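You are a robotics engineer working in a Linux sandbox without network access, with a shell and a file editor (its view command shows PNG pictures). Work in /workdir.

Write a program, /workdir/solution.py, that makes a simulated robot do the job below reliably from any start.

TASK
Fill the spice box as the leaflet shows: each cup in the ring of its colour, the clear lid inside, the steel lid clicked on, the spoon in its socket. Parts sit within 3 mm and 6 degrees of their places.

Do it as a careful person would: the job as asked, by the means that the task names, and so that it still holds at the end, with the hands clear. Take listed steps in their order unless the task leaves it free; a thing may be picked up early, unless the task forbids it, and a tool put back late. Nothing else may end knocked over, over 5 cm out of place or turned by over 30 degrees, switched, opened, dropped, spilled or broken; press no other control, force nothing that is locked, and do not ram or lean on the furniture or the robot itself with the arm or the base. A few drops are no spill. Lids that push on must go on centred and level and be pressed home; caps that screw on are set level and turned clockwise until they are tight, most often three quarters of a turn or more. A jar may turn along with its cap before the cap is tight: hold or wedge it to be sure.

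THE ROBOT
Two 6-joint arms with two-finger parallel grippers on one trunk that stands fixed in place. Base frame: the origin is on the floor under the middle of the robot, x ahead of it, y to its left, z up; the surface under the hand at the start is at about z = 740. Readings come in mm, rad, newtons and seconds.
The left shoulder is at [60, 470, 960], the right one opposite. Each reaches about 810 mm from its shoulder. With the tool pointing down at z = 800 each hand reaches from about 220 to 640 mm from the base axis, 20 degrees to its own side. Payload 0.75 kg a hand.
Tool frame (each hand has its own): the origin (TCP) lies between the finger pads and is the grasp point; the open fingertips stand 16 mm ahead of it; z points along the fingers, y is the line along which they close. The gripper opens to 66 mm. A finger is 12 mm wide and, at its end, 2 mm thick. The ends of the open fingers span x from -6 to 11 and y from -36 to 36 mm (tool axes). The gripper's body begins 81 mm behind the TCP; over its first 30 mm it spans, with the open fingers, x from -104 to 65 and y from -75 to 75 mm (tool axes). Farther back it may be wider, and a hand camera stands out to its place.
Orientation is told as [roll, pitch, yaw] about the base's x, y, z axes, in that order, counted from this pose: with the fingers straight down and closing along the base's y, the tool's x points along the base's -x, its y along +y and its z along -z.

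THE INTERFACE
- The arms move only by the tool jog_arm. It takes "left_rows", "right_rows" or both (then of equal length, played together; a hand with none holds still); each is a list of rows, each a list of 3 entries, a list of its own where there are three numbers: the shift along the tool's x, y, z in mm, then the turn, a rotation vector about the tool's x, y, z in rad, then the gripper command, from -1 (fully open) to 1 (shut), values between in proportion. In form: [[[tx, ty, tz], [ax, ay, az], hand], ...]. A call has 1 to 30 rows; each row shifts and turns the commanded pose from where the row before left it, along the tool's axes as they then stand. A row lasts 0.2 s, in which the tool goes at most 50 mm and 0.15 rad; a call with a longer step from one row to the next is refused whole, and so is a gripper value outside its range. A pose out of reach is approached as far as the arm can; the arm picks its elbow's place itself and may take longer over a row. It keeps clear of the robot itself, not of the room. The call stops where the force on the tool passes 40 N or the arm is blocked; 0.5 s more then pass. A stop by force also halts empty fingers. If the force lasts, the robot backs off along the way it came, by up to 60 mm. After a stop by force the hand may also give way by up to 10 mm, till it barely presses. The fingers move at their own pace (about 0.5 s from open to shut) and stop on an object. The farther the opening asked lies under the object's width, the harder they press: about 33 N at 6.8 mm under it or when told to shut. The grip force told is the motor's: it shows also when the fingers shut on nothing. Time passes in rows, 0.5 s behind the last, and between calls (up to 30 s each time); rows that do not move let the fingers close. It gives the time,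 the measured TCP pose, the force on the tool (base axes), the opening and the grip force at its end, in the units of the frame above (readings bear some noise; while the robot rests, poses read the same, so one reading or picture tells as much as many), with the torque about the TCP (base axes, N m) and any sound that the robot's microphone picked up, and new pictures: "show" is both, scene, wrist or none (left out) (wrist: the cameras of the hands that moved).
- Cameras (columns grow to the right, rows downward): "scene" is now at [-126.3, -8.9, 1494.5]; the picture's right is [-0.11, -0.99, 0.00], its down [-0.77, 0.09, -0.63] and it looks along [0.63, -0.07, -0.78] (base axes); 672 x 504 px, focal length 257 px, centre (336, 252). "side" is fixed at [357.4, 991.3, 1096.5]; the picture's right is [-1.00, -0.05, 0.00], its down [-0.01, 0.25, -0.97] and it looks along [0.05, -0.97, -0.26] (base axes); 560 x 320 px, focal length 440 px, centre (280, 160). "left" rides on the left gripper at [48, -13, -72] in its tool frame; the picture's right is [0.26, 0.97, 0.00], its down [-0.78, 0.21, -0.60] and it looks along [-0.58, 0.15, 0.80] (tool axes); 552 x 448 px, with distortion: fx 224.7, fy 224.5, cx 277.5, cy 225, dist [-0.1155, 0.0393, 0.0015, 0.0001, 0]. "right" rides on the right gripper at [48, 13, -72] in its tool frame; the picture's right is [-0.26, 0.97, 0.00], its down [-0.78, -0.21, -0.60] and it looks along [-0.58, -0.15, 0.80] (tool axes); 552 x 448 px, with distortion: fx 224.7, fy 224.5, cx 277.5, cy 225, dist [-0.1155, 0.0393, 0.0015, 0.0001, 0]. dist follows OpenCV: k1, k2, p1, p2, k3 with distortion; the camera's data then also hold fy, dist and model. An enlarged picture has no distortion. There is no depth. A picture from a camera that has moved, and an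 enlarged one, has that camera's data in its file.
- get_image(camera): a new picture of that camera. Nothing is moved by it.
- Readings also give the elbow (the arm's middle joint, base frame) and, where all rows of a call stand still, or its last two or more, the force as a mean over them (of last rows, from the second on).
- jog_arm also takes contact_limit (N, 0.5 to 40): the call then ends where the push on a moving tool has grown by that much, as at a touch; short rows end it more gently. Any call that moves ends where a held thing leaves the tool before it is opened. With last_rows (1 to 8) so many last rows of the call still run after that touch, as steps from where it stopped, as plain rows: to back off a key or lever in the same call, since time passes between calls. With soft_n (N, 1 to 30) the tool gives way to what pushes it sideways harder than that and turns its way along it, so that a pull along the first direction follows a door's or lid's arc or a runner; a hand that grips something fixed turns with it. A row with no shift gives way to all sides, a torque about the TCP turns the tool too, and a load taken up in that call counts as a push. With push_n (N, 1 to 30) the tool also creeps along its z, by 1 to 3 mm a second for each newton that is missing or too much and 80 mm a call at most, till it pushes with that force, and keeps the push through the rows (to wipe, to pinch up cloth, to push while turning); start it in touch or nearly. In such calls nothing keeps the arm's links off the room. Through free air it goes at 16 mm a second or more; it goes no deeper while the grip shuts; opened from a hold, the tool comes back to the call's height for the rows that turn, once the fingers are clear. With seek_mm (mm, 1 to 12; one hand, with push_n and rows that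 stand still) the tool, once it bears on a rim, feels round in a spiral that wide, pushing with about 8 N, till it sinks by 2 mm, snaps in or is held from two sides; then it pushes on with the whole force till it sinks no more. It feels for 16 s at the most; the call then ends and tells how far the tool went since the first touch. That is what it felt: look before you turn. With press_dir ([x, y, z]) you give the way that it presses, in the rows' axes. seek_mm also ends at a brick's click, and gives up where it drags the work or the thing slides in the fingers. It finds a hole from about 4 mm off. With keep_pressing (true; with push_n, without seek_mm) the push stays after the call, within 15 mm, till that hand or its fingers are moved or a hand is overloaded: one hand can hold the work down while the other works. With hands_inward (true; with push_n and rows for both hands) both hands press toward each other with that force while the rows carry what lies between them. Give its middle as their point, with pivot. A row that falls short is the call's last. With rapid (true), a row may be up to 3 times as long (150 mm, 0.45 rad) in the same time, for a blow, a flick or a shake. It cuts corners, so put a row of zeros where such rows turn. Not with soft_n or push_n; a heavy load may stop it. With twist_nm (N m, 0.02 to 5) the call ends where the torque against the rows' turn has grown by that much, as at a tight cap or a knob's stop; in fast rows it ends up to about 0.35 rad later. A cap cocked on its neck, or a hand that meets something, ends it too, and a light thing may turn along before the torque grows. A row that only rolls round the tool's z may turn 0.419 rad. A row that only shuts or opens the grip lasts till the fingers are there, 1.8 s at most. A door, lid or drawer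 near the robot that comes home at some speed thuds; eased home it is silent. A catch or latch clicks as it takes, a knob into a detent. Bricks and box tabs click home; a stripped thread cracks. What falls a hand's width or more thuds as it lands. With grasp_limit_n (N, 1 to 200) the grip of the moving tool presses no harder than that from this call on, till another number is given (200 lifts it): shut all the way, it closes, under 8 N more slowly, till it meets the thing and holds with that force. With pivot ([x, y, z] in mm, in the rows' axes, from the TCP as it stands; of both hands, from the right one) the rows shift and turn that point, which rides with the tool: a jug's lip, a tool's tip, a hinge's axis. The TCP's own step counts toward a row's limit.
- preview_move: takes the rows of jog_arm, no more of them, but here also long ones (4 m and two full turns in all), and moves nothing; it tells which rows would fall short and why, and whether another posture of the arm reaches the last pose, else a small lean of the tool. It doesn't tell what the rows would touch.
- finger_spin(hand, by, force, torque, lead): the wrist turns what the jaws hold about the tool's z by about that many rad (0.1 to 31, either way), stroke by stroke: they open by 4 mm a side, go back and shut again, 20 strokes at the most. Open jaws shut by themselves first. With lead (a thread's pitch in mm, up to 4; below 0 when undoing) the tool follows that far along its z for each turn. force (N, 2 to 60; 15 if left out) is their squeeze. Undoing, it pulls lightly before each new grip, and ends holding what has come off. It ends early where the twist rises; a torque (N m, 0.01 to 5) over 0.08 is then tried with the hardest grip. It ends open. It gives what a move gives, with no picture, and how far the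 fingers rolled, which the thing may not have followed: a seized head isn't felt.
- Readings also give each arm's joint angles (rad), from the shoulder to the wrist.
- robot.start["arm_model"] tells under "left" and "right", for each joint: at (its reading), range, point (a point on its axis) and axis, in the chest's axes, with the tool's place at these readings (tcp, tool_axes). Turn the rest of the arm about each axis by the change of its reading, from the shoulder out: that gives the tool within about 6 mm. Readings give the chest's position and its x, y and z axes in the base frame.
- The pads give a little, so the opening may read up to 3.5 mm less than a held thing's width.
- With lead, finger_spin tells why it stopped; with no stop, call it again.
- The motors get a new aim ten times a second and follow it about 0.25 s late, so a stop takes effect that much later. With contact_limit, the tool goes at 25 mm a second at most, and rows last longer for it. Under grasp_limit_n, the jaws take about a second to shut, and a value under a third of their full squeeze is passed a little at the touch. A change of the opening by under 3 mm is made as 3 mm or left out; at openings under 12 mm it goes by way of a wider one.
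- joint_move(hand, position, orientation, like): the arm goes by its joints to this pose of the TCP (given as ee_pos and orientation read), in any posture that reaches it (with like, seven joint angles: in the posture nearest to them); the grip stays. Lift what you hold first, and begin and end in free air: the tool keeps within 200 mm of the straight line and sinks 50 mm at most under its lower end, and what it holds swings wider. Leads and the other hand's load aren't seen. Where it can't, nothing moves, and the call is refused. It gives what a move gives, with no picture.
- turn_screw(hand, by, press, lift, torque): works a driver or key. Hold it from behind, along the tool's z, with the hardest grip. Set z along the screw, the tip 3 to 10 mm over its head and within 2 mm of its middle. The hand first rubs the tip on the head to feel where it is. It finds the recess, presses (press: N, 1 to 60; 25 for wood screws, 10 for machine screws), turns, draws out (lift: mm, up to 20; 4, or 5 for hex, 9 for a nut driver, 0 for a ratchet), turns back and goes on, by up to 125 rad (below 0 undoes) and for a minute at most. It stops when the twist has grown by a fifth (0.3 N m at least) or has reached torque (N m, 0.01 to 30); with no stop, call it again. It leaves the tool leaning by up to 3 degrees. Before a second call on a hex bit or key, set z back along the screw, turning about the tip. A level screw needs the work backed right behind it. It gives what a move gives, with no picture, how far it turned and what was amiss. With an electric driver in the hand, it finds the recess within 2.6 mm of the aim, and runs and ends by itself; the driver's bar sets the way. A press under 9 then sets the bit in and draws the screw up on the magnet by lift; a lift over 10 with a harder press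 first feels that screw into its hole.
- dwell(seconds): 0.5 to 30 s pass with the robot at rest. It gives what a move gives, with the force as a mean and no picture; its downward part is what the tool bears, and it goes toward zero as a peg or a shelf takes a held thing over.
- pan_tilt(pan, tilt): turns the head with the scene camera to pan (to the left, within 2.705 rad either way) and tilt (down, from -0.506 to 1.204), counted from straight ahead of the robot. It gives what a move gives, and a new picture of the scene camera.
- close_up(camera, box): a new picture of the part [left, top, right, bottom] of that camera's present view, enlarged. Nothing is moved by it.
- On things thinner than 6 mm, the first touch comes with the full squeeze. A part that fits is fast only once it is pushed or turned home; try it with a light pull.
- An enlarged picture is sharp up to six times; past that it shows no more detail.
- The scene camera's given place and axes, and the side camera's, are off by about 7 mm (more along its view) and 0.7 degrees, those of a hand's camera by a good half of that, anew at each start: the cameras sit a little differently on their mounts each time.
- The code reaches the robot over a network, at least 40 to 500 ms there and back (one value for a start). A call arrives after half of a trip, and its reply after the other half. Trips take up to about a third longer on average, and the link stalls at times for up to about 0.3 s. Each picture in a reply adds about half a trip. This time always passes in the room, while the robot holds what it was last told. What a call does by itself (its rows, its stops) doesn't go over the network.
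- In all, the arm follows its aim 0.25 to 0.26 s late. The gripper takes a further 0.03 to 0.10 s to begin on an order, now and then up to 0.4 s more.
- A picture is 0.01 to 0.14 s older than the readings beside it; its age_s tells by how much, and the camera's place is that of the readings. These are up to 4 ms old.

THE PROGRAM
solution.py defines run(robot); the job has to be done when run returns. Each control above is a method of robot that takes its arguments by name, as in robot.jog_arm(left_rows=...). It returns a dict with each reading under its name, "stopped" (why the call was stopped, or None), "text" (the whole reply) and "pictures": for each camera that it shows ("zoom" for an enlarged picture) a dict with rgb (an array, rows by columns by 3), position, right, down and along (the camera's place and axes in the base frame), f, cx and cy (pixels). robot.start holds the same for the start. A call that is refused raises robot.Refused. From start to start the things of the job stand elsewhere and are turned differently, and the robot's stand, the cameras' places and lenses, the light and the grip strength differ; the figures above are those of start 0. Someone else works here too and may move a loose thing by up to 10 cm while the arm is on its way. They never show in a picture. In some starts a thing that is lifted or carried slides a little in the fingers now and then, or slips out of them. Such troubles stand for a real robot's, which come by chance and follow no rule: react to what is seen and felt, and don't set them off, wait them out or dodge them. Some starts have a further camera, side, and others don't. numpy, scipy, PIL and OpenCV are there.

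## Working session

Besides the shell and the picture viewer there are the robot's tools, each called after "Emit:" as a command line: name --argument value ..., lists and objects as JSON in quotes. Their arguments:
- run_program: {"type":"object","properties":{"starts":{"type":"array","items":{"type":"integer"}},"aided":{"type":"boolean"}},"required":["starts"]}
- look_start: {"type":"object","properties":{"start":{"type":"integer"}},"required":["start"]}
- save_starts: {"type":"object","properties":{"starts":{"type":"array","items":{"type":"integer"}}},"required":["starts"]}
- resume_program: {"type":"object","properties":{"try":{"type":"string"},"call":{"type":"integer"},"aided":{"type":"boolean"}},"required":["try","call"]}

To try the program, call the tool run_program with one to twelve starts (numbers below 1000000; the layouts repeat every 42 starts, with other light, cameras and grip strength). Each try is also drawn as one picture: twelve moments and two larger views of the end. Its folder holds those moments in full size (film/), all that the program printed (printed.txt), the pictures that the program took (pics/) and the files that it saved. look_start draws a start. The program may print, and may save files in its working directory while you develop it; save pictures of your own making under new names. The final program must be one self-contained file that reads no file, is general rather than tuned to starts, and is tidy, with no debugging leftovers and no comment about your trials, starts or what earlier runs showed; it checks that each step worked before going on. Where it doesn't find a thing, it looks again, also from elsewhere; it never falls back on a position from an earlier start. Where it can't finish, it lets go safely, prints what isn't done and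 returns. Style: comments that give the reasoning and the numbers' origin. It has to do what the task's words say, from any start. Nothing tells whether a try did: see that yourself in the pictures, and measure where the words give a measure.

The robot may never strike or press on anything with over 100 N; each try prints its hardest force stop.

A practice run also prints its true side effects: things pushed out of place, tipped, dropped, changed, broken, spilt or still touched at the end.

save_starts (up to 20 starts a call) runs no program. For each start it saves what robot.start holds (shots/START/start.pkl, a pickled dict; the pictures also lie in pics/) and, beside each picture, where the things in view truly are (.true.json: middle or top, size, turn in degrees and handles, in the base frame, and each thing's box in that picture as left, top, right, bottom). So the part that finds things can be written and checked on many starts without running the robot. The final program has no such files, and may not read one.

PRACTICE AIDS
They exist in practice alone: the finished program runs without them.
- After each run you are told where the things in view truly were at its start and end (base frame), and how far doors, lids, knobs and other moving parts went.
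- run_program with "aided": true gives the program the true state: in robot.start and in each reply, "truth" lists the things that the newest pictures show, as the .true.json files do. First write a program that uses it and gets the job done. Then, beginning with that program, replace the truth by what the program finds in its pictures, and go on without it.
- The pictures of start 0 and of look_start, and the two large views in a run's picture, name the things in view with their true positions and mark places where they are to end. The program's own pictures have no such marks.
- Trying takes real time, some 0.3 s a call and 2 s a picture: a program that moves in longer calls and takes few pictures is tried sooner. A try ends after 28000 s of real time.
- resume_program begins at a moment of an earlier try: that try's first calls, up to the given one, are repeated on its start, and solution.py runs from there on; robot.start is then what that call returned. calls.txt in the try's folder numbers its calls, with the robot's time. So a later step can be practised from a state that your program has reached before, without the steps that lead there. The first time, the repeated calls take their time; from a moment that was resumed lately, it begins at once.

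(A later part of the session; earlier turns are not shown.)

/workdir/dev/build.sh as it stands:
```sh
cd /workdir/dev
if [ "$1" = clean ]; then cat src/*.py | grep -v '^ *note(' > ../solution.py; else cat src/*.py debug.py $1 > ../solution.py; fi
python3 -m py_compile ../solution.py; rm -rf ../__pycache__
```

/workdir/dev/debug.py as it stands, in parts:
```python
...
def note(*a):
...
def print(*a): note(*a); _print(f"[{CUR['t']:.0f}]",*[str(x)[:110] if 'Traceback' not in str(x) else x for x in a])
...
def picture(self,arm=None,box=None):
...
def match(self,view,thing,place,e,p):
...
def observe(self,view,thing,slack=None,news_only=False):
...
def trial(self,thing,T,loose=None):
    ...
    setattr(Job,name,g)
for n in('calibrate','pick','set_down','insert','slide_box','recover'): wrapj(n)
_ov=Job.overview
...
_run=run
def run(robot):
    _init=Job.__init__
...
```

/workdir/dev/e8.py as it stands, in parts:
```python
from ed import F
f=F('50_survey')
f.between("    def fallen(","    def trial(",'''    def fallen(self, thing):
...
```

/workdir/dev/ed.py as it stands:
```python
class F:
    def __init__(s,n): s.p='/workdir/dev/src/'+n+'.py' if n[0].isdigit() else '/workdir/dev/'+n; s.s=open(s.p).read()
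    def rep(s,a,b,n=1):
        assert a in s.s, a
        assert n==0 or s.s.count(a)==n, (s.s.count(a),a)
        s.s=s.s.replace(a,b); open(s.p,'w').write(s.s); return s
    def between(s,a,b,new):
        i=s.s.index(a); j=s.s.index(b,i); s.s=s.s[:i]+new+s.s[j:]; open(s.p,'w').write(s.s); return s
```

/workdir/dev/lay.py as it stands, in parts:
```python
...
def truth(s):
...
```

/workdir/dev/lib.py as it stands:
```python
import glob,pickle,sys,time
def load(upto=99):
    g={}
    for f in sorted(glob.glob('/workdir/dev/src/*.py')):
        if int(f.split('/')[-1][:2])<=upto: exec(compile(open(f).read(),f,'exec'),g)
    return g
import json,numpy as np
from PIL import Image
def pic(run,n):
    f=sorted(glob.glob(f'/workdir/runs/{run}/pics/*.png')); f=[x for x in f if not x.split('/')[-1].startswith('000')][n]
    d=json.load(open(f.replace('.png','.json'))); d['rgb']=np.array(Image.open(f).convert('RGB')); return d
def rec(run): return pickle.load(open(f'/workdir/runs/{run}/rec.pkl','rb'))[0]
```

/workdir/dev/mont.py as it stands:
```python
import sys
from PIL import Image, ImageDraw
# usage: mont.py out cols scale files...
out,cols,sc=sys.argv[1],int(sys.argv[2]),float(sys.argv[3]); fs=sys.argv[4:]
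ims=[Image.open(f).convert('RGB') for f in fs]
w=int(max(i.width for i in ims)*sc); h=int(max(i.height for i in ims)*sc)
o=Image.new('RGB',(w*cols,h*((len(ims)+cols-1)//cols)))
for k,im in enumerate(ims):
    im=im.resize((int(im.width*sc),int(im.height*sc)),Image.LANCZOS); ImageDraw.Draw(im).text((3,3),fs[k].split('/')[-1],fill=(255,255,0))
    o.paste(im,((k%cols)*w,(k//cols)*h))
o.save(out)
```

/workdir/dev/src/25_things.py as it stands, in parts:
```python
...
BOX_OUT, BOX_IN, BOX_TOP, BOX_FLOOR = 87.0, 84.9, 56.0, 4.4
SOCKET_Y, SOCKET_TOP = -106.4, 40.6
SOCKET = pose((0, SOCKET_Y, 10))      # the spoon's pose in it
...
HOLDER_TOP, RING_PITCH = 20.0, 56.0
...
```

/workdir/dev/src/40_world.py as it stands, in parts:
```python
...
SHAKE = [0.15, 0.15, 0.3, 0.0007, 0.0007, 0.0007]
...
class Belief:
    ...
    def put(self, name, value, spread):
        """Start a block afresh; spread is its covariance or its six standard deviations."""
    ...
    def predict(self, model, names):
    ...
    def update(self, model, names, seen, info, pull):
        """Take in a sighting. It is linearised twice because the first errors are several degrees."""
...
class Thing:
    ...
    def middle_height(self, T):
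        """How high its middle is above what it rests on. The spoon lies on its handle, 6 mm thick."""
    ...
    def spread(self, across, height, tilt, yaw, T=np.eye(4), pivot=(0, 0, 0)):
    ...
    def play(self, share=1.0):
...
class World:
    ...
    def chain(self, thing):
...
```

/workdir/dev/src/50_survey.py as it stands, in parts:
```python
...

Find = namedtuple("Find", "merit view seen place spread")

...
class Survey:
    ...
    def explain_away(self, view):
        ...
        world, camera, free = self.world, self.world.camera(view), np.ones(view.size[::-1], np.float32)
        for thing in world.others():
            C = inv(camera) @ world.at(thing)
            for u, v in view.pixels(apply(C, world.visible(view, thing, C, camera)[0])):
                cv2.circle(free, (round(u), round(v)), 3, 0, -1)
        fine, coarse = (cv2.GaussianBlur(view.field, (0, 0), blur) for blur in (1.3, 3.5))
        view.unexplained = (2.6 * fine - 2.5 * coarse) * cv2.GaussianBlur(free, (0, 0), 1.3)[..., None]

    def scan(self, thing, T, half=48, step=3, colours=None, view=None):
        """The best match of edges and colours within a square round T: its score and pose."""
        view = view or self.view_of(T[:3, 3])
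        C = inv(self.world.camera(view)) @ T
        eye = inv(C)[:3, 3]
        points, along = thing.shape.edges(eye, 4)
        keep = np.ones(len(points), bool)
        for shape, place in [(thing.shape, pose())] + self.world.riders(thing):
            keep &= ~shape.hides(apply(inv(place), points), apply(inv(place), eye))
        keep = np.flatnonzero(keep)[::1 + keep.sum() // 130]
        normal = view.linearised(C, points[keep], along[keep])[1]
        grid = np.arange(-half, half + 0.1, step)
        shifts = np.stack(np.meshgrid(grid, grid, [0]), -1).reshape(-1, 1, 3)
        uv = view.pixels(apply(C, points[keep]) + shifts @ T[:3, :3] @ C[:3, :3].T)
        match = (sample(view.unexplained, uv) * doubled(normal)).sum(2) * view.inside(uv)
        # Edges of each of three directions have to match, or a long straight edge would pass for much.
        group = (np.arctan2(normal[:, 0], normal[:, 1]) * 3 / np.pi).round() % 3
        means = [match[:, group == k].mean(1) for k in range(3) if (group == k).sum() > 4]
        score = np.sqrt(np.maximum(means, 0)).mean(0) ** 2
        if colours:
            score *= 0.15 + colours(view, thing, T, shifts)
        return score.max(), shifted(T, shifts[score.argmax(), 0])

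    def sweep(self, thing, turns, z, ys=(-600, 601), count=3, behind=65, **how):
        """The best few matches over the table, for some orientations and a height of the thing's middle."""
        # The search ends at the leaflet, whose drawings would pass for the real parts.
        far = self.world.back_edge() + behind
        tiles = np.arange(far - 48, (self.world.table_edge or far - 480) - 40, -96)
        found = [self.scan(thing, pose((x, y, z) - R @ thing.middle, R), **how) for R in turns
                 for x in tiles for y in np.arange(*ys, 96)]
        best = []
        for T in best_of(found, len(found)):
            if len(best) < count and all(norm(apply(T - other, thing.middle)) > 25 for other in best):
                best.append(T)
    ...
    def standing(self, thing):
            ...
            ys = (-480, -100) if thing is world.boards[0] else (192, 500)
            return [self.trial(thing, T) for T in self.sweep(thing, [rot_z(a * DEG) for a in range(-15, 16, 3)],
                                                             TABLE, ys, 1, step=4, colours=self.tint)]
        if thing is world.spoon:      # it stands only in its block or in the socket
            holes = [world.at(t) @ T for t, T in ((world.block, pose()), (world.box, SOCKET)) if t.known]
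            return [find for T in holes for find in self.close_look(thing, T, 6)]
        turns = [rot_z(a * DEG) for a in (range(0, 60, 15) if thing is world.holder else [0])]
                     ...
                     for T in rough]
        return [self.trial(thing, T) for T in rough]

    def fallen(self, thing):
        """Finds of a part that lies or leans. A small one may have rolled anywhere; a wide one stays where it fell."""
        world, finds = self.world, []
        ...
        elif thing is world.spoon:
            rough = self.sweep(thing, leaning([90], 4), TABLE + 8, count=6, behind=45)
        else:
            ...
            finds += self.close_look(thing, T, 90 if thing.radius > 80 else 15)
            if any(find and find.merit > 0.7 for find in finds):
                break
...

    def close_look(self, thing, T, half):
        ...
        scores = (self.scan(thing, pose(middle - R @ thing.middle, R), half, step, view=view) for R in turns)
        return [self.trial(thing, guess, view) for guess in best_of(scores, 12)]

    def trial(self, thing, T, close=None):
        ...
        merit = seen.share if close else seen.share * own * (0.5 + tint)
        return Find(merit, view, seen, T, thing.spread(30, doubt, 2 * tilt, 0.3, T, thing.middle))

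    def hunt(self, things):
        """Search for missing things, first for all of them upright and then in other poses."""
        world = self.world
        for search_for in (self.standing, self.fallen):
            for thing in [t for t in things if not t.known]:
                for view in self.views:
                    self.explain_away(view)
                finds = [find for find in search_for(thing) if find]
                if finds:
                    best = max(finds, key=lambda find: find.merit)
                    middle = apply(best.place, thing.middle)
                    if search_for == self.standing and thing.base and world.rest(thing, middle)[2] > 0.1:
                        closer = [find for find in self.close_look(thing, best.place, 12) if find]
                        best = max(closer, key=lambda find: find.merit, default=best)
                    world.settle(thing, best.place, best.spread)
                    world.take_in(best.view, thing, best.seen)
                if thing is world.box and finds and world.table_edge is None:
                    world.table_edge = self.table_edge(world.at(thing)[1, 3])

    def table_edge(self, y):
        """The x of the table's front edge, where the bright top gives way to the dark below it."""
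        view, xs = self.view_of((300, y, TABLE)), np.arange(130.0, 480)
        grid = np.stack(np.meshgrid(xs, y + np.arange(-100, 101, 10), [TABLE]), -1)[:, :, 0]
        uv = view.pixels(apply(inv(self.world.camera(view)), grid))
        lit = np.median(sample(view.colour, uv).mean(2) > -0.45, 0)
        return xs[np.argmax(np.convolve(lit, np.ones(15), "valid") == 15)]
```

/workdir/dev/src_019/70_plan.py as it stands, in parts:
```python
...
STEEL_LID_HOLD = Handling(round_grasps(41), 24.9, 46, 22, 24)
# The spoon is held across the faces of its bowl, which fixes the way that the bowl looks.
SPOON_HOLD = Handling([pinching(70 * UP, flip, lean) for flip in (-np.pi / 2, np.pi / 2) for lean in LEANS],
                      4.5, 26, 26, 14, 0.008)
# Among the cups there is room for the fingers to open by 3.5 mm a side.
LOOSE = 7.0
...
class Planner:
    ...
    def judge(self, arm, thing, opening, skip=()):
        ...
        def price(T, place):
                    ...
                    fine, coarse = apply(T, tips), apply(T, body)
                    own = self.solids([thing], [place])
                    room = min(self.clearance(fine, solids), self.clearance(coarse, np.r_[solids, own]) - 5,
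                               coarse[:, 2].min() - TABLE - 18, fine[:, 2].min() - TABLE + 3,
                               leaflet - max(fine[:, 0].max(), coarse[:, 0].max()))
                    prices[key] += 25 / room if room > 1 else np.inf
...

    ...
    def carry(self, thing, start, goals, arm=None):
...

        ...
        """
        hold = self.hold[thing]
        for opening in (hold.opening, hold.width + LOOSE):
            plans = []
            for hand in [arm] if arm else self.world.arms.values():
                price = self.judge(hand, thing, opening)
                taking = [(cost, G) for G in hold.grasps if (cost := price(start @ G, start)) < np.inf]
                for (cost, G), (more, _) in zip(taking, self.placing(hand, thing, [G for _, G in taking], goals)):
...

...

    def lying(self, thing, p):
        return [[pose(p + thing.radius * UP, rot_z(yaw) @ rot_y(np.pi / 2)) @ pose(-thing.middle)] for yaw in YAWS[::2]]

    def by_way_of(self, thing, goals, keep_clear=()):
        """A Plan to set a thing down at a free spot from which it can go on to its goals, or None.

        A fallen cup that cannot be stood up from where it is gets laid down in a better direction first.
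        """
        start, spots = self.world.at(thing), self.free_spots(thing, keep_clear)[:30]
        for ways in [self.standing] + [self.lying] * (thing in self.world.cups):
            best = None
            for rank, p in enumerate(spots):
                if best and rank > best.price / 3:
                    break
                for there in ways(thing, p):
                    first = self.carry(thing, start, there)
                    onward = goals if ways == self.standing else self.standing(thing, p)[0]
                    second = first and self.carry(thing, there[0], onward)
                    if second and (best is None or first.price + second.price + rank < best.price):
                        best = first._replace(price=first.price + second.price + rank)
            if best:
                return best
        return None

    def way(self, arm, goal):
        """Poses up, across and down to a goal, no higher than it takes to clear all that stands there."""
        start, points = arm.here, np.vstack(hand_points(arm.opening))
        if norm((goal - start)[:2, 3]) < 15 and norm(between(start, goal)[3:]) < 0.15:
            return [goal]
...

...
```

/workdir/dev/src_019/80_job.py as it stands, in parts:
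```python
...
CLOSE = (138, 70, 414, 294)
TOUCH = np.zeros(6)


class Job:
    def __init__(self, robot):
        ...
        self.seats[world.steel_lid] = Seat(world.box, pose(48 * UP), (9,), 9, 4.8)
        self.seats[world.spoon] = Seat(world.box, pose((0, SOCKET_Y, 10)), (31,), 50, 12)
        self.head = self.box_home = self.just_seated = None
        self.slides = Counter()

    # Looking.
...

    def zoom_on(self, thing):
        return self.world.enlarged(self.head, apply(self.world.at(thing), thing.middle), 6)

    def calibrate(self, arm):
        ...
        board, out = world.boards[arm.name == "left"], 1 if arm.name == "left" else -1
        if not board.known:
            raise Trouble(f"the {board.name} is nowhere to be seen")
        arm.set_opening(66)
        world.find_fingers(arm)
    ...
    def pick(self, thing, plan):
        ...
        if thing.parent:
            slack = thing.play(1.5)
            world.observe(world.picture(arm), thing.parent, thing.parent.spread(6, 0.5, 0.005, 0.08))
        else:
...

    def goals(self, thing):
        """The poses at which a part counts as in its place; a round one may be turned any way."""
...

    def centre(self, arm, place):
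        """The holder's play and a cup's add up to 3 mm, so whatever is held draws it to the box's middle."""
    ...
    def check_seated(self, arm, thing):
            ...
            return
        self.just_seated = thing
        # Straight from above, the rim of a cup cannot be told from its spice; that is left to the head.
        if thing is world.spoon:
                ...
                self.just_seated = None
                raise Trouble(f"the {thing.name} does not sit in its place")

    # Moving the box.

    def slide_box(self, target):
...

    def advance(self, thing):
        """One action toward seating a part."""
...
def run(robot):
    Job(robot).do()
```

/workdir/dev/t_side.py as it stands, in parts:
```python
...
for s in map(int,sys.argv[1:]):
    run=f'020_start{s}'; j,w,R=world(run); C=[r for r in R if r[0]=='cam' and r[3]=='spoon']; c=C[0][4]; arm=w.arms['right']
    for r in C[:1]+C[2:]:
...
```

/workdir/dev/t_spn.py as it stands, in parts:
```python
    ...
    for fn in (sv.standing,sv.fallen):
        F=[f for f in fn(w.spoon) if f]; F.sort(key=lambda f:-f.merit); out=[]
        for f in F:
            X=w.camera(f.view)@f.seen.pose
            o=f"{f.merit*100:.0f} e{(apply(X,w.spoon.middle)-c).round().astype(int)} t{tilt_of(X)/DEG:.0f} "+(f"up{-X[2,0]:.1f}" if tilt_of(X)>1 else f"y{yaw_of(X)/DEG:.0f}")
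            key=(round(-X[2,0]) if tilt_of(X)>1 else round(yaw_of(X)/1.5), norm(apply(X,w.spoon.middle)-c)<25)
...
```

```bash
cd /workdir/dev; python3 - <<'E'
from ed import F
f=F('50_survey')
f.rep('Find = namedtuple("Find", "merit view seen place spread")','''# How good a find is, the picture and the fit, the pose fitted, and the pose and doubt that the fit began with.
Find = namedtuple("Find", "merit view seen found place spread")''')
f.rep('''            return [find for T in holes for find in self.close_look(thing, T, 6)]''','''            return [find for T in holes for find in self.close_look(thing, T, 6) if tilt_of(find.found) < 12 * DEG]''')
f.rep('''            return [self.trial(thing, T) for T in self.sweep(thing, [rot_z(a * DEG) for a in range(-15, 16, 3)],
                                                             TABLE, ys, 1, step=4, colours=self.tint)]''','''            turns = [rot_z(a * DEG) for a in range(-15, 16, 3)]
            return self.trials(thing, self.sweep(thing, turns, TABLE, ys, 1, step=4, colours=self.tint))''')
f.rep("        return [self.trial(thing, T) for T in rough]\n","        return self.trials(thing, rough)\n")
f.rep('''            rough = self.sweep(thing, leaning([90], 4), TABLE + 8, count=6, behind=45)''','''            ys = world.at(thing)[1, 3] + np.array([-96, 97])
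            rough = self.sweep(thing, leaning([90], 4), TABLE + 8, ys, count=6, behind=45)''')
f.rep('"""Finds of a part that lies or leans. A small one may have rolled anywhere; a wide one stays where it fell."""','"""Finds of a part that lies or leans. A cup may have rolled anywhere; the others stay near where they fell."""')
f.rep("if any(find and find.merit > 0.7 for find in finds):","if any(find.merit > 0.7 for find in finds):")
f.rep('''        return [self.trial(thing, guess, view) for guess in best_of(scores, 12)]
''','''        return self.trials(thing, best_of(scores, 12), view)

    def trials(self, thing, poses, close=None):
        return [find for T in poses if (find := self.trial(thing, T, close))]
''')
f.rep('''        return Find(merit, view, seen, T, thing.spread(30, doubt, 2 * tilt, 0.3, T, thing.middle))''','''        yaw = 0.3 if tilt_of(T) < 1 else 0.02      # a lying spoon rests flat
        return Find(merit, view, seen, found, T, thing.spread(30, doubt, 2 * tilt, yaw, T, thing.middle))''')
f.rep("finds = [find for find in search_for(thing) if find]","finds = search_for(thing)")
f.rep('''                        closer = [find for find in self.close_look(thing, best.place, 12) if find]
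                        best = max(closer, key=lambda find: find.merit, default=best)''','''                        best = max(self.close_look(thing, best.place, 12), key=lambda find: find.merit, default=best)''')

f=F('70_plan')
f.between("# The spoon is held across","# Among the cups",'''# The spoon is held across the faces of its bowl, which fixes the way that the bowl looks. A lying one
# is held by its handle, with the lowest corner of the fingertips on what it lies on.
SPOON_HOLD = Handling([pinching(70 * UP, flip, lean) for flip in (-np.pi / 2, np.pi / 2) for lean in LEANS],
                      4.5, 26, 26, 14, 0.008)
HANDLE_GRASPS = [pinching(height * UP, flip, side * lean * DEG, (lean - 110) / 14) for height in (48, 36)
                 for flip in (0, np.pi) for side in (-1, 1) for lean in (50, 56, 62, 68, 76, 90)]
''')
f.rep('''                    own = self.solids([thing], [place])
                    room = min(self.clearance(fine, solids), self.clearance(coarse, np.r_[solids, own]) - 5,
                               coarse[:, 2].min() - TABLE - 18, fine[:, 2].min() - TABLE + 3,
''','''                    # The fingertips may touch what the thing rests on.
                    floor = apply(place, thing.middle)[2] - thing.middle_height(place)
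                    beside = np.r_[solids[:1], solids[solids[:, 3] > floor + 6]]
                    room = min(self.clearance(fine, beside), fine[:, 2].min() - floor + 4,
                               self.clearance(coarse, np.r_[solids, self.solids([thing], [place])]) - 5,
                               coarse[:, 2].min() - TABLE - 18,
''')
f.rep('''        hold = self.hold[thing]
        for opening in''','''        hold = self.hold[thing]
        grasps = HANDLE_GRASPS if thing is self.world.spoon and tilt_of(start) > 0.5 else hold.grasps
        for opening in''')
f.rep("for G in hold.grasps if","for G in grasps if")
f.between("    def lying(self","    def way(self",'''    def lying(self, thing, p):
        """The same for lying; a cup has its -x side up, the spoon whichever side it has up now."""
        over = thing is self.world.spoon and self.world.at(thing)[2, 0] > 0
        turns = [rot_z(yaw) @ rot_y(np.pi / 2) @ rot_z(np.pi * over) for yaw in YAWS[::2]]
        return [[pose(p + thing.middle_height(R) * UP - R @ thing.middle, R)] for R in turns]

    def by_way_of(self, thing, goals, keep_clear=()):
        """A Plan to set a thing down at a free spot from which it can go on to its goals, or None.

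        What has fallen and cannot be stood up from where it is gets laid down in a better direction first.
        """
        start, spots = self.world.at(thing), self.free_spots(thing, keep_clear)[:30]
        for ways in [self.standing] * (thing is not self.world.spoon) + [self.lying] * bool(tilt_of(start) > 0.5):
            best = None
            for rank, p in enumerate(spots):
                if best and rank > best.price / 3:
                    break
                onward = self.standing(thing, p)[0] if ways == self.lying and thing in self.world.cups else goals
                for there in ways(thing, p):
                    first = self.carry(thing, start, there)
                    second = first and self.carry(thing, there[0], onward)
                    if second and (best is None or first.price + second.price + rank < best.price):
                        best = first._replace(price=first.price + second.price + rank)
            if best:
                return best
        return None

''')

f=F('80_job')
f.rep('''        self.seats[world.spoon] = Seat(world.box, pose((0, SOCKET_Y, 10)), (31,), 50, 12)
        self.head = self.box_home = self.just_seated = None
        self.slides = Counter()
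''','''        self.seats[world.spoon] = Seat(world.box, SOCKET, (31,), 50, 12)
        self.spoon_stand = Seat(world.block, pose(), (22,), 22, 12)
        self.head = self.box_home = None
        self.to_review = []
        self.slides, self.troubles = Counter(), Counter()
''')
f.between('''        for thing in world.others():
            if thing.parent is None and not survey.confirm''',"    def zoom_on",'''        for thing in world.others():
            loose = thing.parent is None or thing.parent is world.block and self.troubles[thing]
            if loose and not survey.confirm(thing):
                world.lose(thing)
        while self.to_review:
            self.review(survey, self.to_review.pop())
        survey.hunt([thing for thing in world.things if thing is not world.spoon or thing.name in world.belief.value])
        if self.box_home is None and world.box.known:
            self.box_home = world.at(world.box)[:3, 3].copy()

    def review(self, survey, thing):
        """A part that was felt to go home counts as seated unless the head finds it somewhere else."""
        world, parent = self.world, thing.parent
        there, place = world.belief.value[thing.name], world.at(thing)
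        if thing in world.others() and not (survey.confirm(thing) and norm((world.at(thing) - place)[:3, 3]) < 5):
            world.lose(thing)
            survey.hunt([thing])
            note("review", thing.name, thing.known, (world.at(thing) - place)[:3, 3])
            if not thing.known or norm((world.at(thing) - place)[:3, 3]) < 8:
                world.settle(thing, there, thing.play(), parent)

    def locate(self, thing):
        """What the head has not found may lie behind something, so the hands look from above and from the sides."""
        world = self.world
        if thing is world.spoon and thing.name not in world.belief.value:
            self.locate(world.block)      # it is laid out in its block, and is looked at before it is taken
            world.settle(thing, pose(), thing.play(0.4), world.block)
        for arm in world.arms.values():
            if thing.known:
                return
            out = 1 if arm.name == "left" else -1
            if world.boards[arm.name == "left"].known:
                self.calibrate(arm)
            arm.ask_opening(66)
            for x, y, yaw in ((400, 330, 0), (400, 150, -0.5), (520, 200, -1.3)):
                if not thing.known:
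                    arm.move(*self.plan.way(arm, pose((x, out * y, 980), tool_axes(out * yaw))))
                    Survey(world, world.picture(arm)).hunt([thing])
            self.park(arm)
        if not thing.known:
            raise Trouble(f"the {thing.name} is nowhere to be seen")

    def look(self, arm, thing, slack, close=False):
        """Look at a thing with a hand's camera; Trouble if it is not about where it should be.

        After each miss the hand allows for more, as the head can misjudge how high a thing lies.
        """
        view = self.world.picture(arm, CLOSE if close else None)
        if thing is self.world.spoon and not arm.held and tilt_of(self.world.at(thing)) < 0.5:
            self.check_hollow(view, slack)
        if not self.world.observe(view, thing, slack * (1 + arm.misses) ** 2):
            arm.misses += 1
            raise Trouble(f"the {arm.name} hand does not see the {thing.name} where it should be")

    def check_hollow(self, view, slack):
        """Which way the spoon looks shows only from above its rim, where the right way fits better by 0.2."""
        world, spoon, half_turn = self.world, self.world.spoon, upright((0, 0, 0), np.pi)
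        expected, prior = world.belief.predict(*world.model(view, spoon))
        same, other = (world.match(view, spoon, world.at(spoon) @ F, expected @ F, prior + slack)
                       for F in (pose(), half_turn))
        note("hollow", same and same.share, other and other.share)
        if same and other and other.share > max(same.share + 0.1, 0.6):
            world.settle(spoon, world.belief.value[spoon.name] @ half_turn, slack, spoon.parent)
            raise Trouble("the spoon has its hollow on the other side")

''')
f.rep('''        if not board.known:
            raise Trouble(f"the {board.name} is nowhere to be seen")
''','''        self.locate(board)
''')
f.rep('''            slack = thing.play(1.5)
''','''            slack = thing.play(1.5) + thing.spread(0, 0, 0, 0.2 * bool(self.troubles[thing]))
''')
f.between("    def goals(self","    def centre(self",'''    def put_away(self, arm):
        """Put down what the hand holds: the spoon in its block, else upright, else as it can."""
        thing = arm.held
        if thing is self.world.spoon and self.world.block.known:
            with contextlib.suppress(Trouble):
                return self.insert(arm, self.spoon_stand)
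            self.lift(arm)
        for ways in (self.plan.standing, self.plan.lying) if arm.held else ():
            for p in self.plan.free_spots(thing):
                goals = sum(ways(thing, p), [])
                if self.plan.placing(arm, thing, [inv(self.grip_of(arm))], goals)[0][0] < np.inf:
                    return self.set_down(arm, goals)

    def goals(self, thing, seat=None):
        """The poses at which a part counts as in its place. A round one may be turned any way."""
        seat = seat or self.seats[thing]
        base = self.goals(seat.parent)[0] if seat.parent in self.unseated() else self.world.at(seat.parent)
        yaws = [0] if thing.turns and seat is not self.spoon_stand else YAWS
        return [base @ seat.pose @ upright((0, 0, 0), yaw) for yaw in yaws]

    def check_seat(self, arm, parent):
        """Look at what is to take the held part; where the part hides it from the hand, the head looks."""
        world, view, base = self.world, self.world.picture(arm), self.world.chain(parent)[-1]
        seen = world.observe(view, base, base.spread(4, 0.3, 0.003, 0.06))
        if parent is not base:
            seen = world.observe(view, parent, parent.play(2)) or seen
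        if not seen and world.observe(self.zoom_on(base), base, news_only=True) is False:
            raise Trouble(f"the {base.name} is not where it was")

    def insert(self, arm, seat):
        """Bring the held part into a seat, steering by pictures of both."""
        world, thing = self.world, arm.held
        over = seat.rim + self.plan.hold[thing].droop
        there = inv(world.at(seat.parent)) @ self.best_goal(arm, self.goals(thing, seat))

        def hand(height, aside=(0, 0, 0)):
            return world.at(seat.parent) @ pose(height * UP + aside) @ there @ inv(self.grip_of(arm))

        for hops in (seat.hops, HOPS[:7], HOPS):
            arm.move(*self.plan.way(arm, hand(over)))
            self.check_grip(arm)
            self.check_seat(arm, seat.parent)
            self.best_goal(arm, [world.at(seat.parent) @ there])
            foot = self.grip_of(arm)[:3, 3]
            marks = apply(self.grip_of(arm), [(0, 0, 0)] + [(79, 0, HOLDER_TOP)] * (thing is world.holder))
            arm.arrive(hand(over - 5), 2, 4, foot)
            for k, aside in enumerate(hops):
                world.heard = ""
                for height in seat.guides[-1 if k else 0:]:
                    if arm.arrive(hand(height + 4, aside), 0.8, 2.5, marks) > 3.5:
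                        raise Trouble(f"the hand does not get the {thing.name} over its place")
                    note("mouth", np.array(aside), arm.miss(hand(height, aside), marks).ravel())
                # Aiming 3 mm too low makes sure of the touch; the soft joints then press with some 3 N.
                arm.move(hand(-3, aside), step=5, extra=TOUCH)
                note("down", arm.miss(hand(0), marks).ravel(), arm.reply[arm.name + "_ft_force"])
                if arm.miss(hand(0), foot)[2] < seat.short and (thing is not world.steel_lid or self.press(arm, foot)):
                    if thing is world.holder or thing in world.cups:
                        self.centre(arm, world.at(world.box) @ pose(BOX_FLOOR * UP + there[:3, 3] * [1, 1, 0], there[:3, :3]))
                    return self.release(arm, there, thing.play(), seat.parent)
        raise Trouble(f"the {thing.name} does not go down into its place")

''')
f.rep("        self.just_seated = thing\n","")
f.rep('''                self.just_seated = None
                raise Trouble(f"the {thing.name} does not sit in its place")
''','''                raise Trouble(f"the {thing.name} does not sit in its place")
        # The lid is about to hide the cups, so after the last one all are looked at once more.
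        self.to_review = list(world.cups) if thing is world.cups[-1] else [thing]
''')
f.between("    def advance(self","def run(robot)",'''    def homeward(self):
        """Where the closed box goes back to: near its first place, if the spoon can still be put in 15 mm past that."""
        world, here = self.world, self.world.at(self.world.box)[:3, 3]
        astray, goal = here - self.box_home, self.goals(world.spoon)[0]
        for left in np.arange(25, norm(astray) - 10, 15):
            if self.plan.carry(world.spoon, world.at(world.spoon), [shifted(goal, (left - 15) * unit(astray) - astray)]):
                return self.box_home + left * unit(astray)
        return None

    def advance(self, thing):
        """One action toward seating a part."""
        world, seat = self.world, self.seats[thing]
        for needed in (world.box, thing):
            self.locate(needed)
        too_far, target = self.plan.beyond_reach(world.at(world.box)[:3, 3]), self.plan.workplace()
        if thing is world.spoon and tilt_of(world.at(thing)) > 0.5:
            self.locate(world.block)      # a fallen spoon is stood in its block, to be taken by the bowl from there
            seat = self.spoon_stand
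        elif thing is world.spoon:
            # The box goes back before the spoon is put in, which sliding would turn.
            if self.slides[thing] < 3 and (target := self.homeward()) is not None:
                self.slides[thing] += 1
                return self.slide_box(target)
        elif too_far > self.plan.beyond_reach(target) + 15 and self.slides[thing] < 6:
            self.slides[thing] += 1
            return self.draw_box_near(target)
        plan = self.plan.carry(thing, world.at(thing), self.goals(thing, seat))
        if plan is None:
            return self.move_aside(thing, self.goals(thing, seat))
        arm = plan.arm
        note("plan", thing.name, plan.price, plan.arm.name, np.arccos(-plan.grasp[2, 2]) / DEG)
        if thing.radius > 80:
            # A wide part hides the box, so the hand looks at that first, from where it is going to be.
            self.calibrate(arm)
            place = self.plan.placing(arm, thing, [plan.grasp], plan.goals)[0][1]
            arm.ask_opening(66)
            arm.move(*self.plan.way(arm, shifted(place @ plan.grasp, 75 * UP)))
            self.look(arm, world.box, world.box.spread(4, 0.3, 0.003, 0.08))
            plan = plan._replace(goals=self.goals(thing))
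        self.insert(self.pick(thing, plan), seat)
        if seat is not self.spoon_stand:
            self.check_seated(arm, thing)

    def lift(self, arm):
        """Raise a hand clear of the table, first letting go of whatever it has shut on by mistake."""
        if arm.held and not self.holds(arm):
            self.world.lose(arm.held)
            arm.held = None
        if arm.held is None and arm.reply[arm.name + "_gripper_force"] > 5:
            arm.set_opening(arm.opening + LOOSE)
        if arm.here[2, 3] < TABLE + 120:
            arm.go(shifted(arm.here, (TABLE + 130 - arm.here[2, 3]) * UP), step=12)

    def recover(self):
        """After trouble: lift the hands clear, and put down what they still hold so as to take it afresh."""
        for arm in self.world.arms.values():
            for _ in range(3):
                with contextlib.suppress(Trouble, self.robot.Refused):
                    self.lift(arm)
                    if not arm.held:
                        break
                    self.put_away(arm)
            if arm.held:      # no free spot could be reached, so it is lowered where it is until it touches
                thing = arm.held
                arm.go(shifted(arm.here, (TABLE - self.world.at(thing)[2, 3]) * UP), step=4, extra=TOUCH)
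                self.release(arm, self.world.at(thing), thing.spread(5, 5, 0.1, 0.1))

    def unseated(self):
        return [thing for thing, seat in self.seats.items() if thing.parent is not seat.parent]

    def do(self):
        """Seat the parts in order, looking the table over before each action. Returns what is left undone."""
        for _ in range(MOST_ACTIONS):
            try:
                self.overview()
                if not self.unseated():
                    break
                self.advance(self.unseated()[0])
            except (Trouble, self.robot.Refused) as why:
                print(f"Trouble: {why}.")
                self.recover()
                self.troubles.update(self.unseated()[:1])
                if max(self.troubles.values(), default=0) > MOST_TROUBLES:
                    break
        for arm in self.world.arms.values():
            with contextlib.suppress(Trouble, self.robot.Refused):
                self.park(arm)
        return self.unseated()


''')
f.rep('''    Job(robot).do()
''','''    undone = Job(robot).do()
    if undone:
        print("Not in place: " + ", ".join(thing.name for thing in undone) + ".")
    else:
        print("The spice box is filled and closed, and the spoon is in its socket.")
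''')
f.rep('''TOUCH = np.zeros(6)
''','''TOUCH = np.zeros(6)
# The eleven parts take some fifteen actions. A part is given up after this many troubles with it.
MOST_ACTIONS, MOST_TROUBLES = 90, 8
''')
f=F('debug.py')
f.rep("for n in('calibrate','pick',","for n in('calibrate','put_away','pick',")
E
sh build.sh; sed -i 's/F=\[f for f in fn(w.spoon) if f\]/F=fn(w.spoon)/' t_spn.py; export OMP_NUM_THREADS=1 OPENBLAS_NUM_THREADS=1; python3 t_spn.py 5 8 9 13 > a.txt 2>&1 & python3 t_spn.py 17 11 0 3 > b.txt 2>&1; wait; cat a.txt b.txt; cat t_plan.py
```

```text
5 standing 0 [] 7s
5 fallen 11 ['85 e[-1  0  2] t91 up-1.0', '80 e[-4  1  1] t89 up1.0'] 29s
8 standing 0 [] 10s
8 fallen 7 ['89 e[-9 -2 13] t81 up1.0', '62 e[-3 -5  4] t89 up-1.0'] 32s
9 standing 0 [] 8s
9 fallen 12 ['91 e[-8  0  4] t91 up1.0', '89 e[-17   1  18] t91 up1.0', '88 e[-13   1  14] t91 up-1.0'] 27s
13 standing 0 [] 9s
13 fallen 10 ['85 e[-8  4  8] t92 up-1.0', '84 e[-9  3  4] t90 up1.0'] 30s
17 standing 0 [] 7s
17 fallen 12 ['83 e[ 5  2 -4] t85 up1.0', '81 e[11  3 -9] t90 up-1.0'] 28s
11 standing 8 ['90 e[173  29  -6] t7 y87', '81 e[-8 -1  7] t7 y-40', '73 e[-14   1   9] t9 y144'] 11s
11 fallen 1 ['62 e[ 236 -126  -36] t63 up0.9'] 46s
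0 standing 4 ['74 e[  1 -15   5] t8 y4'] 8s
0 fallen 1 ['79 e[ 248 -151  -22] t97 up-1.0'] 29s
3 standing 6 ['77 e[-6  2 10] t9 y-4'] 10s
3 fallen 1 ['66 e[257 -29 -31] t70 up0.9'] 46s
from lib import *
G=load(99); G['note']=lambda *a:None; globals().update(G)
import lay
NM={'box':'spice box','holder':'cup holder','steel lid':'spice box lid','clear lid':'clear inner lid','spoon block':'spice spoon','spoon':'spice spoon','right board':'spice board','left board':'lid board','mustard':'mustard seed cup','chilli':'chilli powder cup'}
AZ={6:0,15:200,1:180,7:180}
def make(s,dx=0,dy=0):
    class R: start=pickle.load(open(f'../shots/{s}/start.pkl','rb'))
    j=Job(R); w=j.world; T=lay.truth(s)
    for t in w.things:
        tr=T[NM.get(t.name,t.name+' cup')]; yaw=(tr['yaw']+90)*DEG; p=np.r_[tr['centre'][:2],max(740,tr['foot_top_z'][0])]+[dx,dy,0]
        if t is w.box: p=p+13*heading(np.float64(yaw+np.pi/2))
        X=upright(p,yaw)
        if t in w.cups and tr['tilt']>10: X=pose(tr['centre'],rot_z(AZ[s]*DEG)@rot_y(tr['tilt']*DEG))@pose(-t.middle)
        w.settle(t,X,np.ones(6))
    w.table_edge=w.at(w.boards[0])[0,3]-205
    return j,w
ln=lambda T:int(np.arccos(-T[2,2])/DEG)
if __name__=='__main__':
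  for s in map(int,sys.argv[1:]):
    j,w=make(s); t0=time.time(); out=[]; home=w.at(w.box)[:3,3].copy()
    wp=j.plan.workplace(); a,f,l=j.plan.shove(wp); out.append(f'pull {(wp-home).round()} {a.name[0]}{ln(f)} z{f[2,3]:.0f} {time.time()-t0:.0f}s')
    w.settle(w.box,upright(wp,yaw_of(w.at(w.box))),np.ones(6))
    for c in w.cups:
        if norm(w.at(c)[:2,3]-wp[:2])<113:
            p=j.plan.by_way_of(c,j.goals(c),[(wp,125),(wp+[90,0,0],125)]); w.settle(c,p.goals[0],np.ones(6)); out.append(f'aside {p.goals[0][:3,3].round()}')
    for t,seat in j.seats.items():
        for k in range(3):
            p=j.plan.carry(t,w.at(t),j.goals(t))
            if p: break
            t1=time.time(); p=j.plan.by_way_of(t,j.goals(t))
            if not p: break
            pl=j.plan.placing(p.arm,t,[p.grasp],p.goals)[0][1]
            out.append(f'VIA {p.arm.name[0]}{ln(w.at(t)@p.grasp)}>{ln(pl@p.grasp)} {p.goals[0][:2,3].round()} t{tilt_of(pl)/DEG:.0f} {time.time()-t1:.0f}s'); w.settle(t,p.goals[0],np.ones(6))
        out.append(f'{t.name[:4]} '+(f'{p.arm.name[0]}{ln(p.grasp)} {p.price:.0f}' if p else 'NONE'))
        w.settle(t,seat.pose,np.ones(6),seat.parent)
    a,f,l=j.plan.shove(home); out.append(f'push {a.name[0]}{ln(f)} z{f[2,3]:.0f}')
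    print(s,wp.round(),'|'.join(out),f'{time.time()-t0:.0f}s',flush=True)
```

```bash
cd /workdir/dev; python3 - <<'E'
from ed import F
f=F('50_survey')
f.between("    def hunt(self","    def table_edge",'''    def hunt(self, things):
        """Search for those of the things that are missing, first for all of them upright and then in other poses."""
        world = self.world
        for search_for in (self.standing, self.fallen):
            for thing in things:
                if thing is world.box and world.table_edge is None:
                    world.table_edge = self.table_edge()
                if thing is world.spoon and thing.name not in world.belief.value:
                    if world.block.known:      # it is laid out in its block, and is looked at before it is taken
                        world.settle(thing, pose(), thing.play(0.4), world.block)
                elif not thing.known:
                    self.take_best(thing, search_for)

    def take_best(self, thing, search_for):
        world = self.world
        for view in self.views:
            self.explain_away(view)
        best = max(search_for(thing), key=lambda find: find.merit, default=None)
        if best is None:
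            return
        if search_for == self.standing and thing.base and world.rest(thing, apply(best.place, thing.middle))[2] > 0.1:
            best = max(self.close_look(thing, best.place, 12), key=lambda find: find.merit, default=best)
        world.settle(thing, best.place, best.spread)
        world.take_in(best.view, thing, best.seen)

''')
f.rep('''    def table_edge(self, y):
        """The x of the table's front edge, where the bright top gives way to the dark below it."""
''','''    def table_edge(self):
        """The x of the table's front edge between the boards, where the bright top gives way to the dark below it."""
        y = np.mean([self.world.at(board)[1, 3] if board.known else 0 for board in self.world.boards])
''')
f=F('80_job')
f.rep("        survey.hunt([thing for thing in world.things if thing is not world.spoon or thing.name in world.belief.value])\n","        survey.hunt(world.things)\n")
f.rep('''        if thing is world.spoon and thing.name not in world.belief.value:
            self.locate(world.block)      # it is laid out in its block, and is looked at before it is taken
            world.settle(thing, pose(), thing.play(0.4), world.block)
''','')
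f.rep("        self.locate(board)\n","")
f.rep('''        for needed in (world.box, thing):
''','''        for needed in (*world.boards, world.box, *[world.block] * (thing is world.spoon), thing):
''')
f.rep('''            self.locate(world.block)      # a fallen spoon is stood in its block, to be taken by the bowl from there
            seat = self.spoon_stand
''','''            seat = self.spoon_stand      # a fallen spoon is stood in its block, to be taken by the bowl from there
''')
f=F('t_spn.py')
f.rep('''o=f"{f.merit*100:.0f} e''','''o=f"{f.merit*100:.0f} own{sv.scan(w.spoon,X,0)[0]*100:.0f}/{sv.scan(w.spoon,X,0,view=f.view)[0]*100:.0f} n{len(w.visible(f.view,w.spoon,f.seen.pose,w.camera(f.view))[0])} e''')
E
sh build.sh; export OMP_NUM_THREADS=1 OPENBLAS_NUM_THREADS=1; python3 t_spn.py 5 8 9 13 > a.txt 2>&1 & python3 t_spn.py 17 11 0 3 > b.txt 2>&1; wait; cat a.txt b.txt
```

```text
5 standing 0 [] 7s
5 fallen 11 ['85 own69/60 n100 e[-1  0  2] t91 up-1.0', '80 own61/54 n100 e[-4  1  1] t89 up1.0'] 29s
8 standing 0 [] 10s
8 fallen 7 ['89 own19/11 n109 e[-9 -2 13] t81 up1.0', '62 own39/34 n100 e[-3 -5  4] t89 up-1.0'] 31s
9 standing 0 [] 8s
9 fallen 12 ['91 own32/25 n53 e[-8  0  4] t91 up1.0', '89 own36/34 n54 e[-17   1  18] t91 up1.0', '88 own37/33 n54 e[-13   1  14] t91 up-1.0'] 26s
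13 standing 0 [] 8s
13 fallen 10 ['85 own38/52 n104 e[-8  4  8] t92 up-1.0', '84 own25/43 n102 e[-9  3  4] t90 up1.0'] 27s
17 standing 0 [] 7s
17 fallen 12 ['83 own42/28 n96 e[ 5  2 -4] t85 up1.0', '81 own50/32 n96 e[11  3 -9] t90 up-1.0'] 28s
11 standing 8 ['90 own19/19 n75 e[173  29  -6] t7 y87', '81 own42/47 n92 e[-8 -1  7] t7 y-40', '73 own41/39 n90 e[-14   1   9] t9 y144'] 11s
11 fallen 1 ['62 own25/25 n53 e[ 236 -126  -36] t63 up0.9'] 44s
0 standing 4 ['74 own40/34 n87 e[  1 -15   5] t8 y4'] 7s
0 fallen 1 ['79 own15/15 n27 e[ 248 -151  -22] t97 up-1.0'] 26s
3 standing 6 ['77 own49/52 n98 e[-6  2 10] t9 y-4'] 9s
3 fallen 1 ['66 own18/18 n46 e[257 -29 -31] t70 up0.9'] 42s
```

```bash
cd /workdir/dev; python3 - <<'E'
from ed import F
f=F('50_survey')
f.rep('''        # Real things have 0.3 to 0.7 of their edges to themselves, and a tint of 0.6 or more.
        own, tint = self.scan(thing, found, 0)[0], self.tint(wide, thing, found)[0]
        if own < 0.15 or tint < 0.3 and tilt_of(found) < 1:      # in a lying cup the spice is too dark to tell
            return None
''','''        # Real things have 0.3 to 0.7 of their edges to themselves, and a tint of 0.6 or more. The spoon has
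        # no tint to go by, and in a lying cup the spice is too dark to tell.
        own, tint = self.scan(thing, found, 0)[0], self.tint(wide, thing, found)[0]
        if own < (0.27 if thing is world.spoon else 0.15) or tint < 0.3 and tilt_of(found) < 1:
            return None
''')
f=F('80_job')
f.rep('''        if arm.misses > 2:
            arm.forget_offsets()
''','')
f.rep('''        for needed in (*world.boards,''','''        for arm in world.arms.values():
            if arm.misses > 2:      # either its errors are misjudged, or the head has taken something else for the part
                arm.forget_offsets()
                if thing.parent is None:
                    world.lose(thing)
        for needed in (*world.boards,''')
E
cat > t_hand.py <<'E'
# offline: hunts in the hands' search pictures of run 020
from rp import *
import lay
NM={'box':'spice box','holder':'cup holder','steel lid':'spice box lid','clear lid':'clear inner lid','spoon block':'spice spoon','right board':'spice board','left board':'lid board','mustard':'mustard seed cup','chilli':'chilli powder cup'}
for s in map(int,sys.argv[1:]):
    run=f'020_start{s}'; j,w,R=world(run); C=[r for r in R if r[0]=='cam']; sp=C[0][4]; C=[r for r in C if r[3]!='spoon']; T=lay.truth(s)
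    w.table_edge=w.at(w.boards[0])[0,3]-205; w.spoon.known=False; t0=time.time(); out={}
    w.belief.put('left',np.zeros(6),np.full(6,1.6*DEG)); w.belief.put('shake',pose(),SHAKE); B=copy.deepcopy(w.belief)
    for r in C:
        arm=w.arms[r[3]]; v=view(w,run,r[1]+1,arm); w.enlarged=lambda wide,p,k:v
        sv=Survey(w,v)
        for t in w.things[:-1]:
            w.belief=copy.deepcopy(B); X=w.at(t); t.known=False
            sv.take_best(t,sv.standing); e=norm((w.at(t)-X)[:3,3])
            out.setdefault(t.name,[]).append('-' if not t.known else f'{e:.0f}' if e<30 else f'X{e:.0f}'); t.known=True
        w.belief=copy.deepcopy(B)
    print(s,' | '.join(k[:5]+' '+','.join(v) for k,v in out.items()),f'{time.time()-t0:.0f}s',flush=True)
E
sh build.sh; export OMP_NUM_THREADS=1 OPENBLAS_NUM_THREADS=1; python3 t_hand.py 5 8 9 13 > a.txt 2>&1 & python3 t_hand.py 17 11 0 3 > b.txt 2>&1; wait; cat a.txt b.txt;  rm -f m.png; python3 mont.py m.png 3 0.75 $(ls ../runs/020_start8/v0*.jpg | tail -6)
```

```text
Still running in the background as job /tmp/bash_jobs.1000/939dda6f6a14 (pid 7567).
```

View /workdir/dev/m.png

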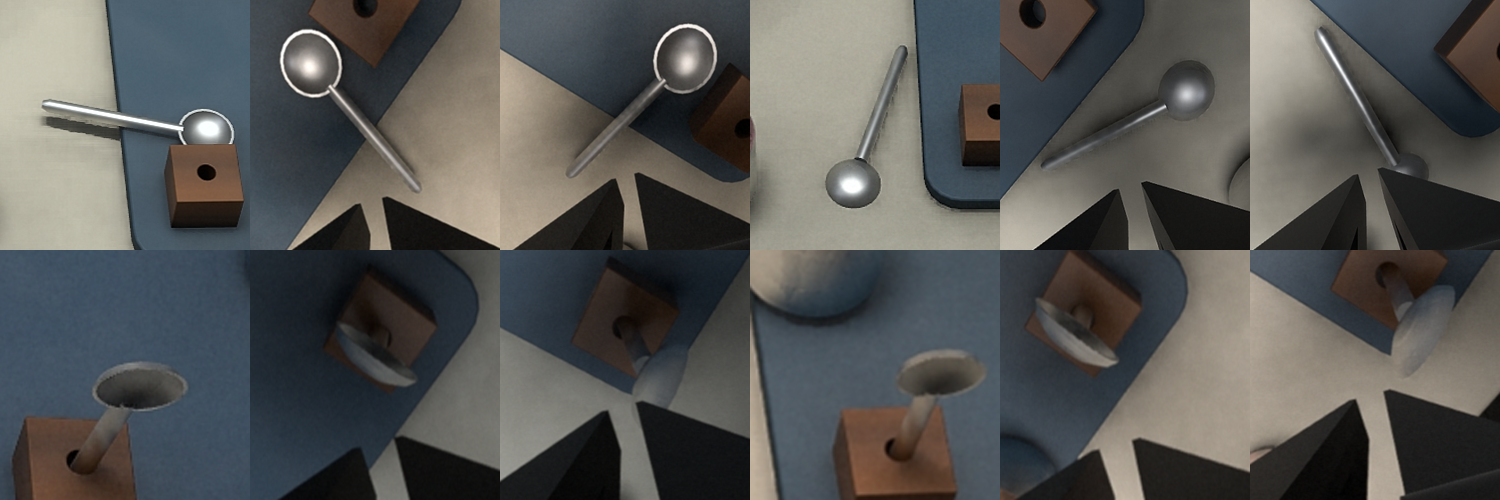

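```bash
cd /workdir/dev; cat a.txt b.txt
```

```text
5 right 1,1,1,-,-,- | left  -,-,9,-,-,- | box -,1,-,X127,-,- | holde 1,1,1,-,-,- | steel -,-,1,22,X34,X331 | clear -,-,-,21,X235,- | spoon -,-,-,-,27,- | salt 1,X206,1,-,-,- | fenne 0,1,-,-,-,X394 | musta 0,1,1,-,-,X561 | chill -,1,3,-,14,21 | turme -,-,-,-,-,X486 | rock  -,1,-,-,-,X756 | cumin -,1,2,-,X83,X585 171s
8 right 1,1,2,-,-,- | left  -,-,-,10,12,18 | box 3,0,-,X44,-,X502 | holde 2,1,-,-,-,- | steel -,-,2,5,17,- | clear -,-,-,17,10,- | spoon -,-,4,-,X33,- | salt 2,1,3,-,-,- | fenne 1,1,-,-,-,- | musta 2,1,2,-,-,- | chill -,4,2,-,-,27 | turme 2,5,-,-,-,- | rock  -,1,-,-,28,X354 | cumin 4,4,5,-,-,X215 150s
9 right 26,1,2,-,-,- | left  -,-,-,13,14,11 | box -,-,-,-,10,6 | holde 2,1,3,-,-,14 | steel -,-,3,14,11,- | clear -,-,-,11,11,X186 | spoon -,-,-,-,23,- | salt 1,-,3,-,-,- | fenne 2,-,-,-,-,- | musta 1,-,3,-,-,- | chill -,1,-,-,-,15 | turme 3,-,-,-,-,- | rock  1,1,-,-,-,- | cumin -,1,-,-,7,- 147s
13 right X57,X55,-,-,-,- | left  -,0,1,-,-,9 | box -,2,1,-,-,27 | holde 0,1,-,-,-,- | steel -,-,2,-,-,- | clear -,-,-,-,14,- | spoon -,-,-,-,-,- | salt -,2,-,-,-,- | fenne 1,2,-,-,-,- | musta 1,2,X948,-,-,- | chill -,-,14,-,-,- | turme 1,-,X1089,-,-,- | rock  1,-,-,-,-,- | cumin -,2,3,-,-,- 168s
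17 right -,1,0,-,-,- | left  -,-,-,-,X41,- | box -,-,-,-,-,- | holde -,-,1,-,-,- | steel -,-,-,-,27,- | clear -,-,-,-,X257,- | spoon -,-,-,-,X33,- | salt 1,-,2,-,-,- | fenne 1,-,2,-,-,X412 | musta -,2,X576,-,-,X654 | chill -,1,1,-,-,X479 | turme 18,4,-,-,-,X295 | rock  1,2,-,-,-,X527 | cumin 1,4,3,-,-,X485 162s
11 right X66,1,1,-,-,15 | left  -,-,7,5,7,12 | box -,-,2,-,-,- | holde 1,0,-,-,-,- | steel -,-,2,0,-,- | clear -,-,-,10,9,X184 | spoon -,-,-,-,-,- | salt 1,-,1,-,-,- | fenne 1,0,-,-,-,- | musta 1,0,1,-,-,22 | chill -,1,-,-,-,- | turme 0,-,-,-,-,- | rock  -,-,-,-,11,- | cumin 1,2,1,-,-,- 148s
0 right 13,8,X51,-,-,- | left  -,-,-,14,14,22 | box -,-,-,-,-,- | holde 2,3,-,-,-,- | steel -,-,12,13,11,- | clear -,-,-,27,17,X203 | spoon -,-,-,-,-,- | salt 1,2,-,-,-,- | fenne 1,1,-,-,-,- | musta 2,2,2,-,-,- | chill -,8,16,-,-,X46 | turme 6,-,-,-,-,- | rock  -,1,-,-,X32,- | cumin 2,2,2,-,-,- 176s
3 right 0,1,-,-,-,- | left  -,-,-,-,12,9 | box -,-,-,-,7,- | holde 1,1,-,-,-,X32 | steel -,-,2,10,9,6 | clear -,-,X266,-,10,- | spoon -,-,-,-,-,- | salt 1,1,-,-,-,- | fenne -,-,-,-,-,X232 | musta -,2,3,-,20,- | chill 2,-,2,-,-,X420 | turme 1,-,-,-,-,X386 | rock  -,1,-,-,-,26 | cumin -,-,-,-,-,X533 150s
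```

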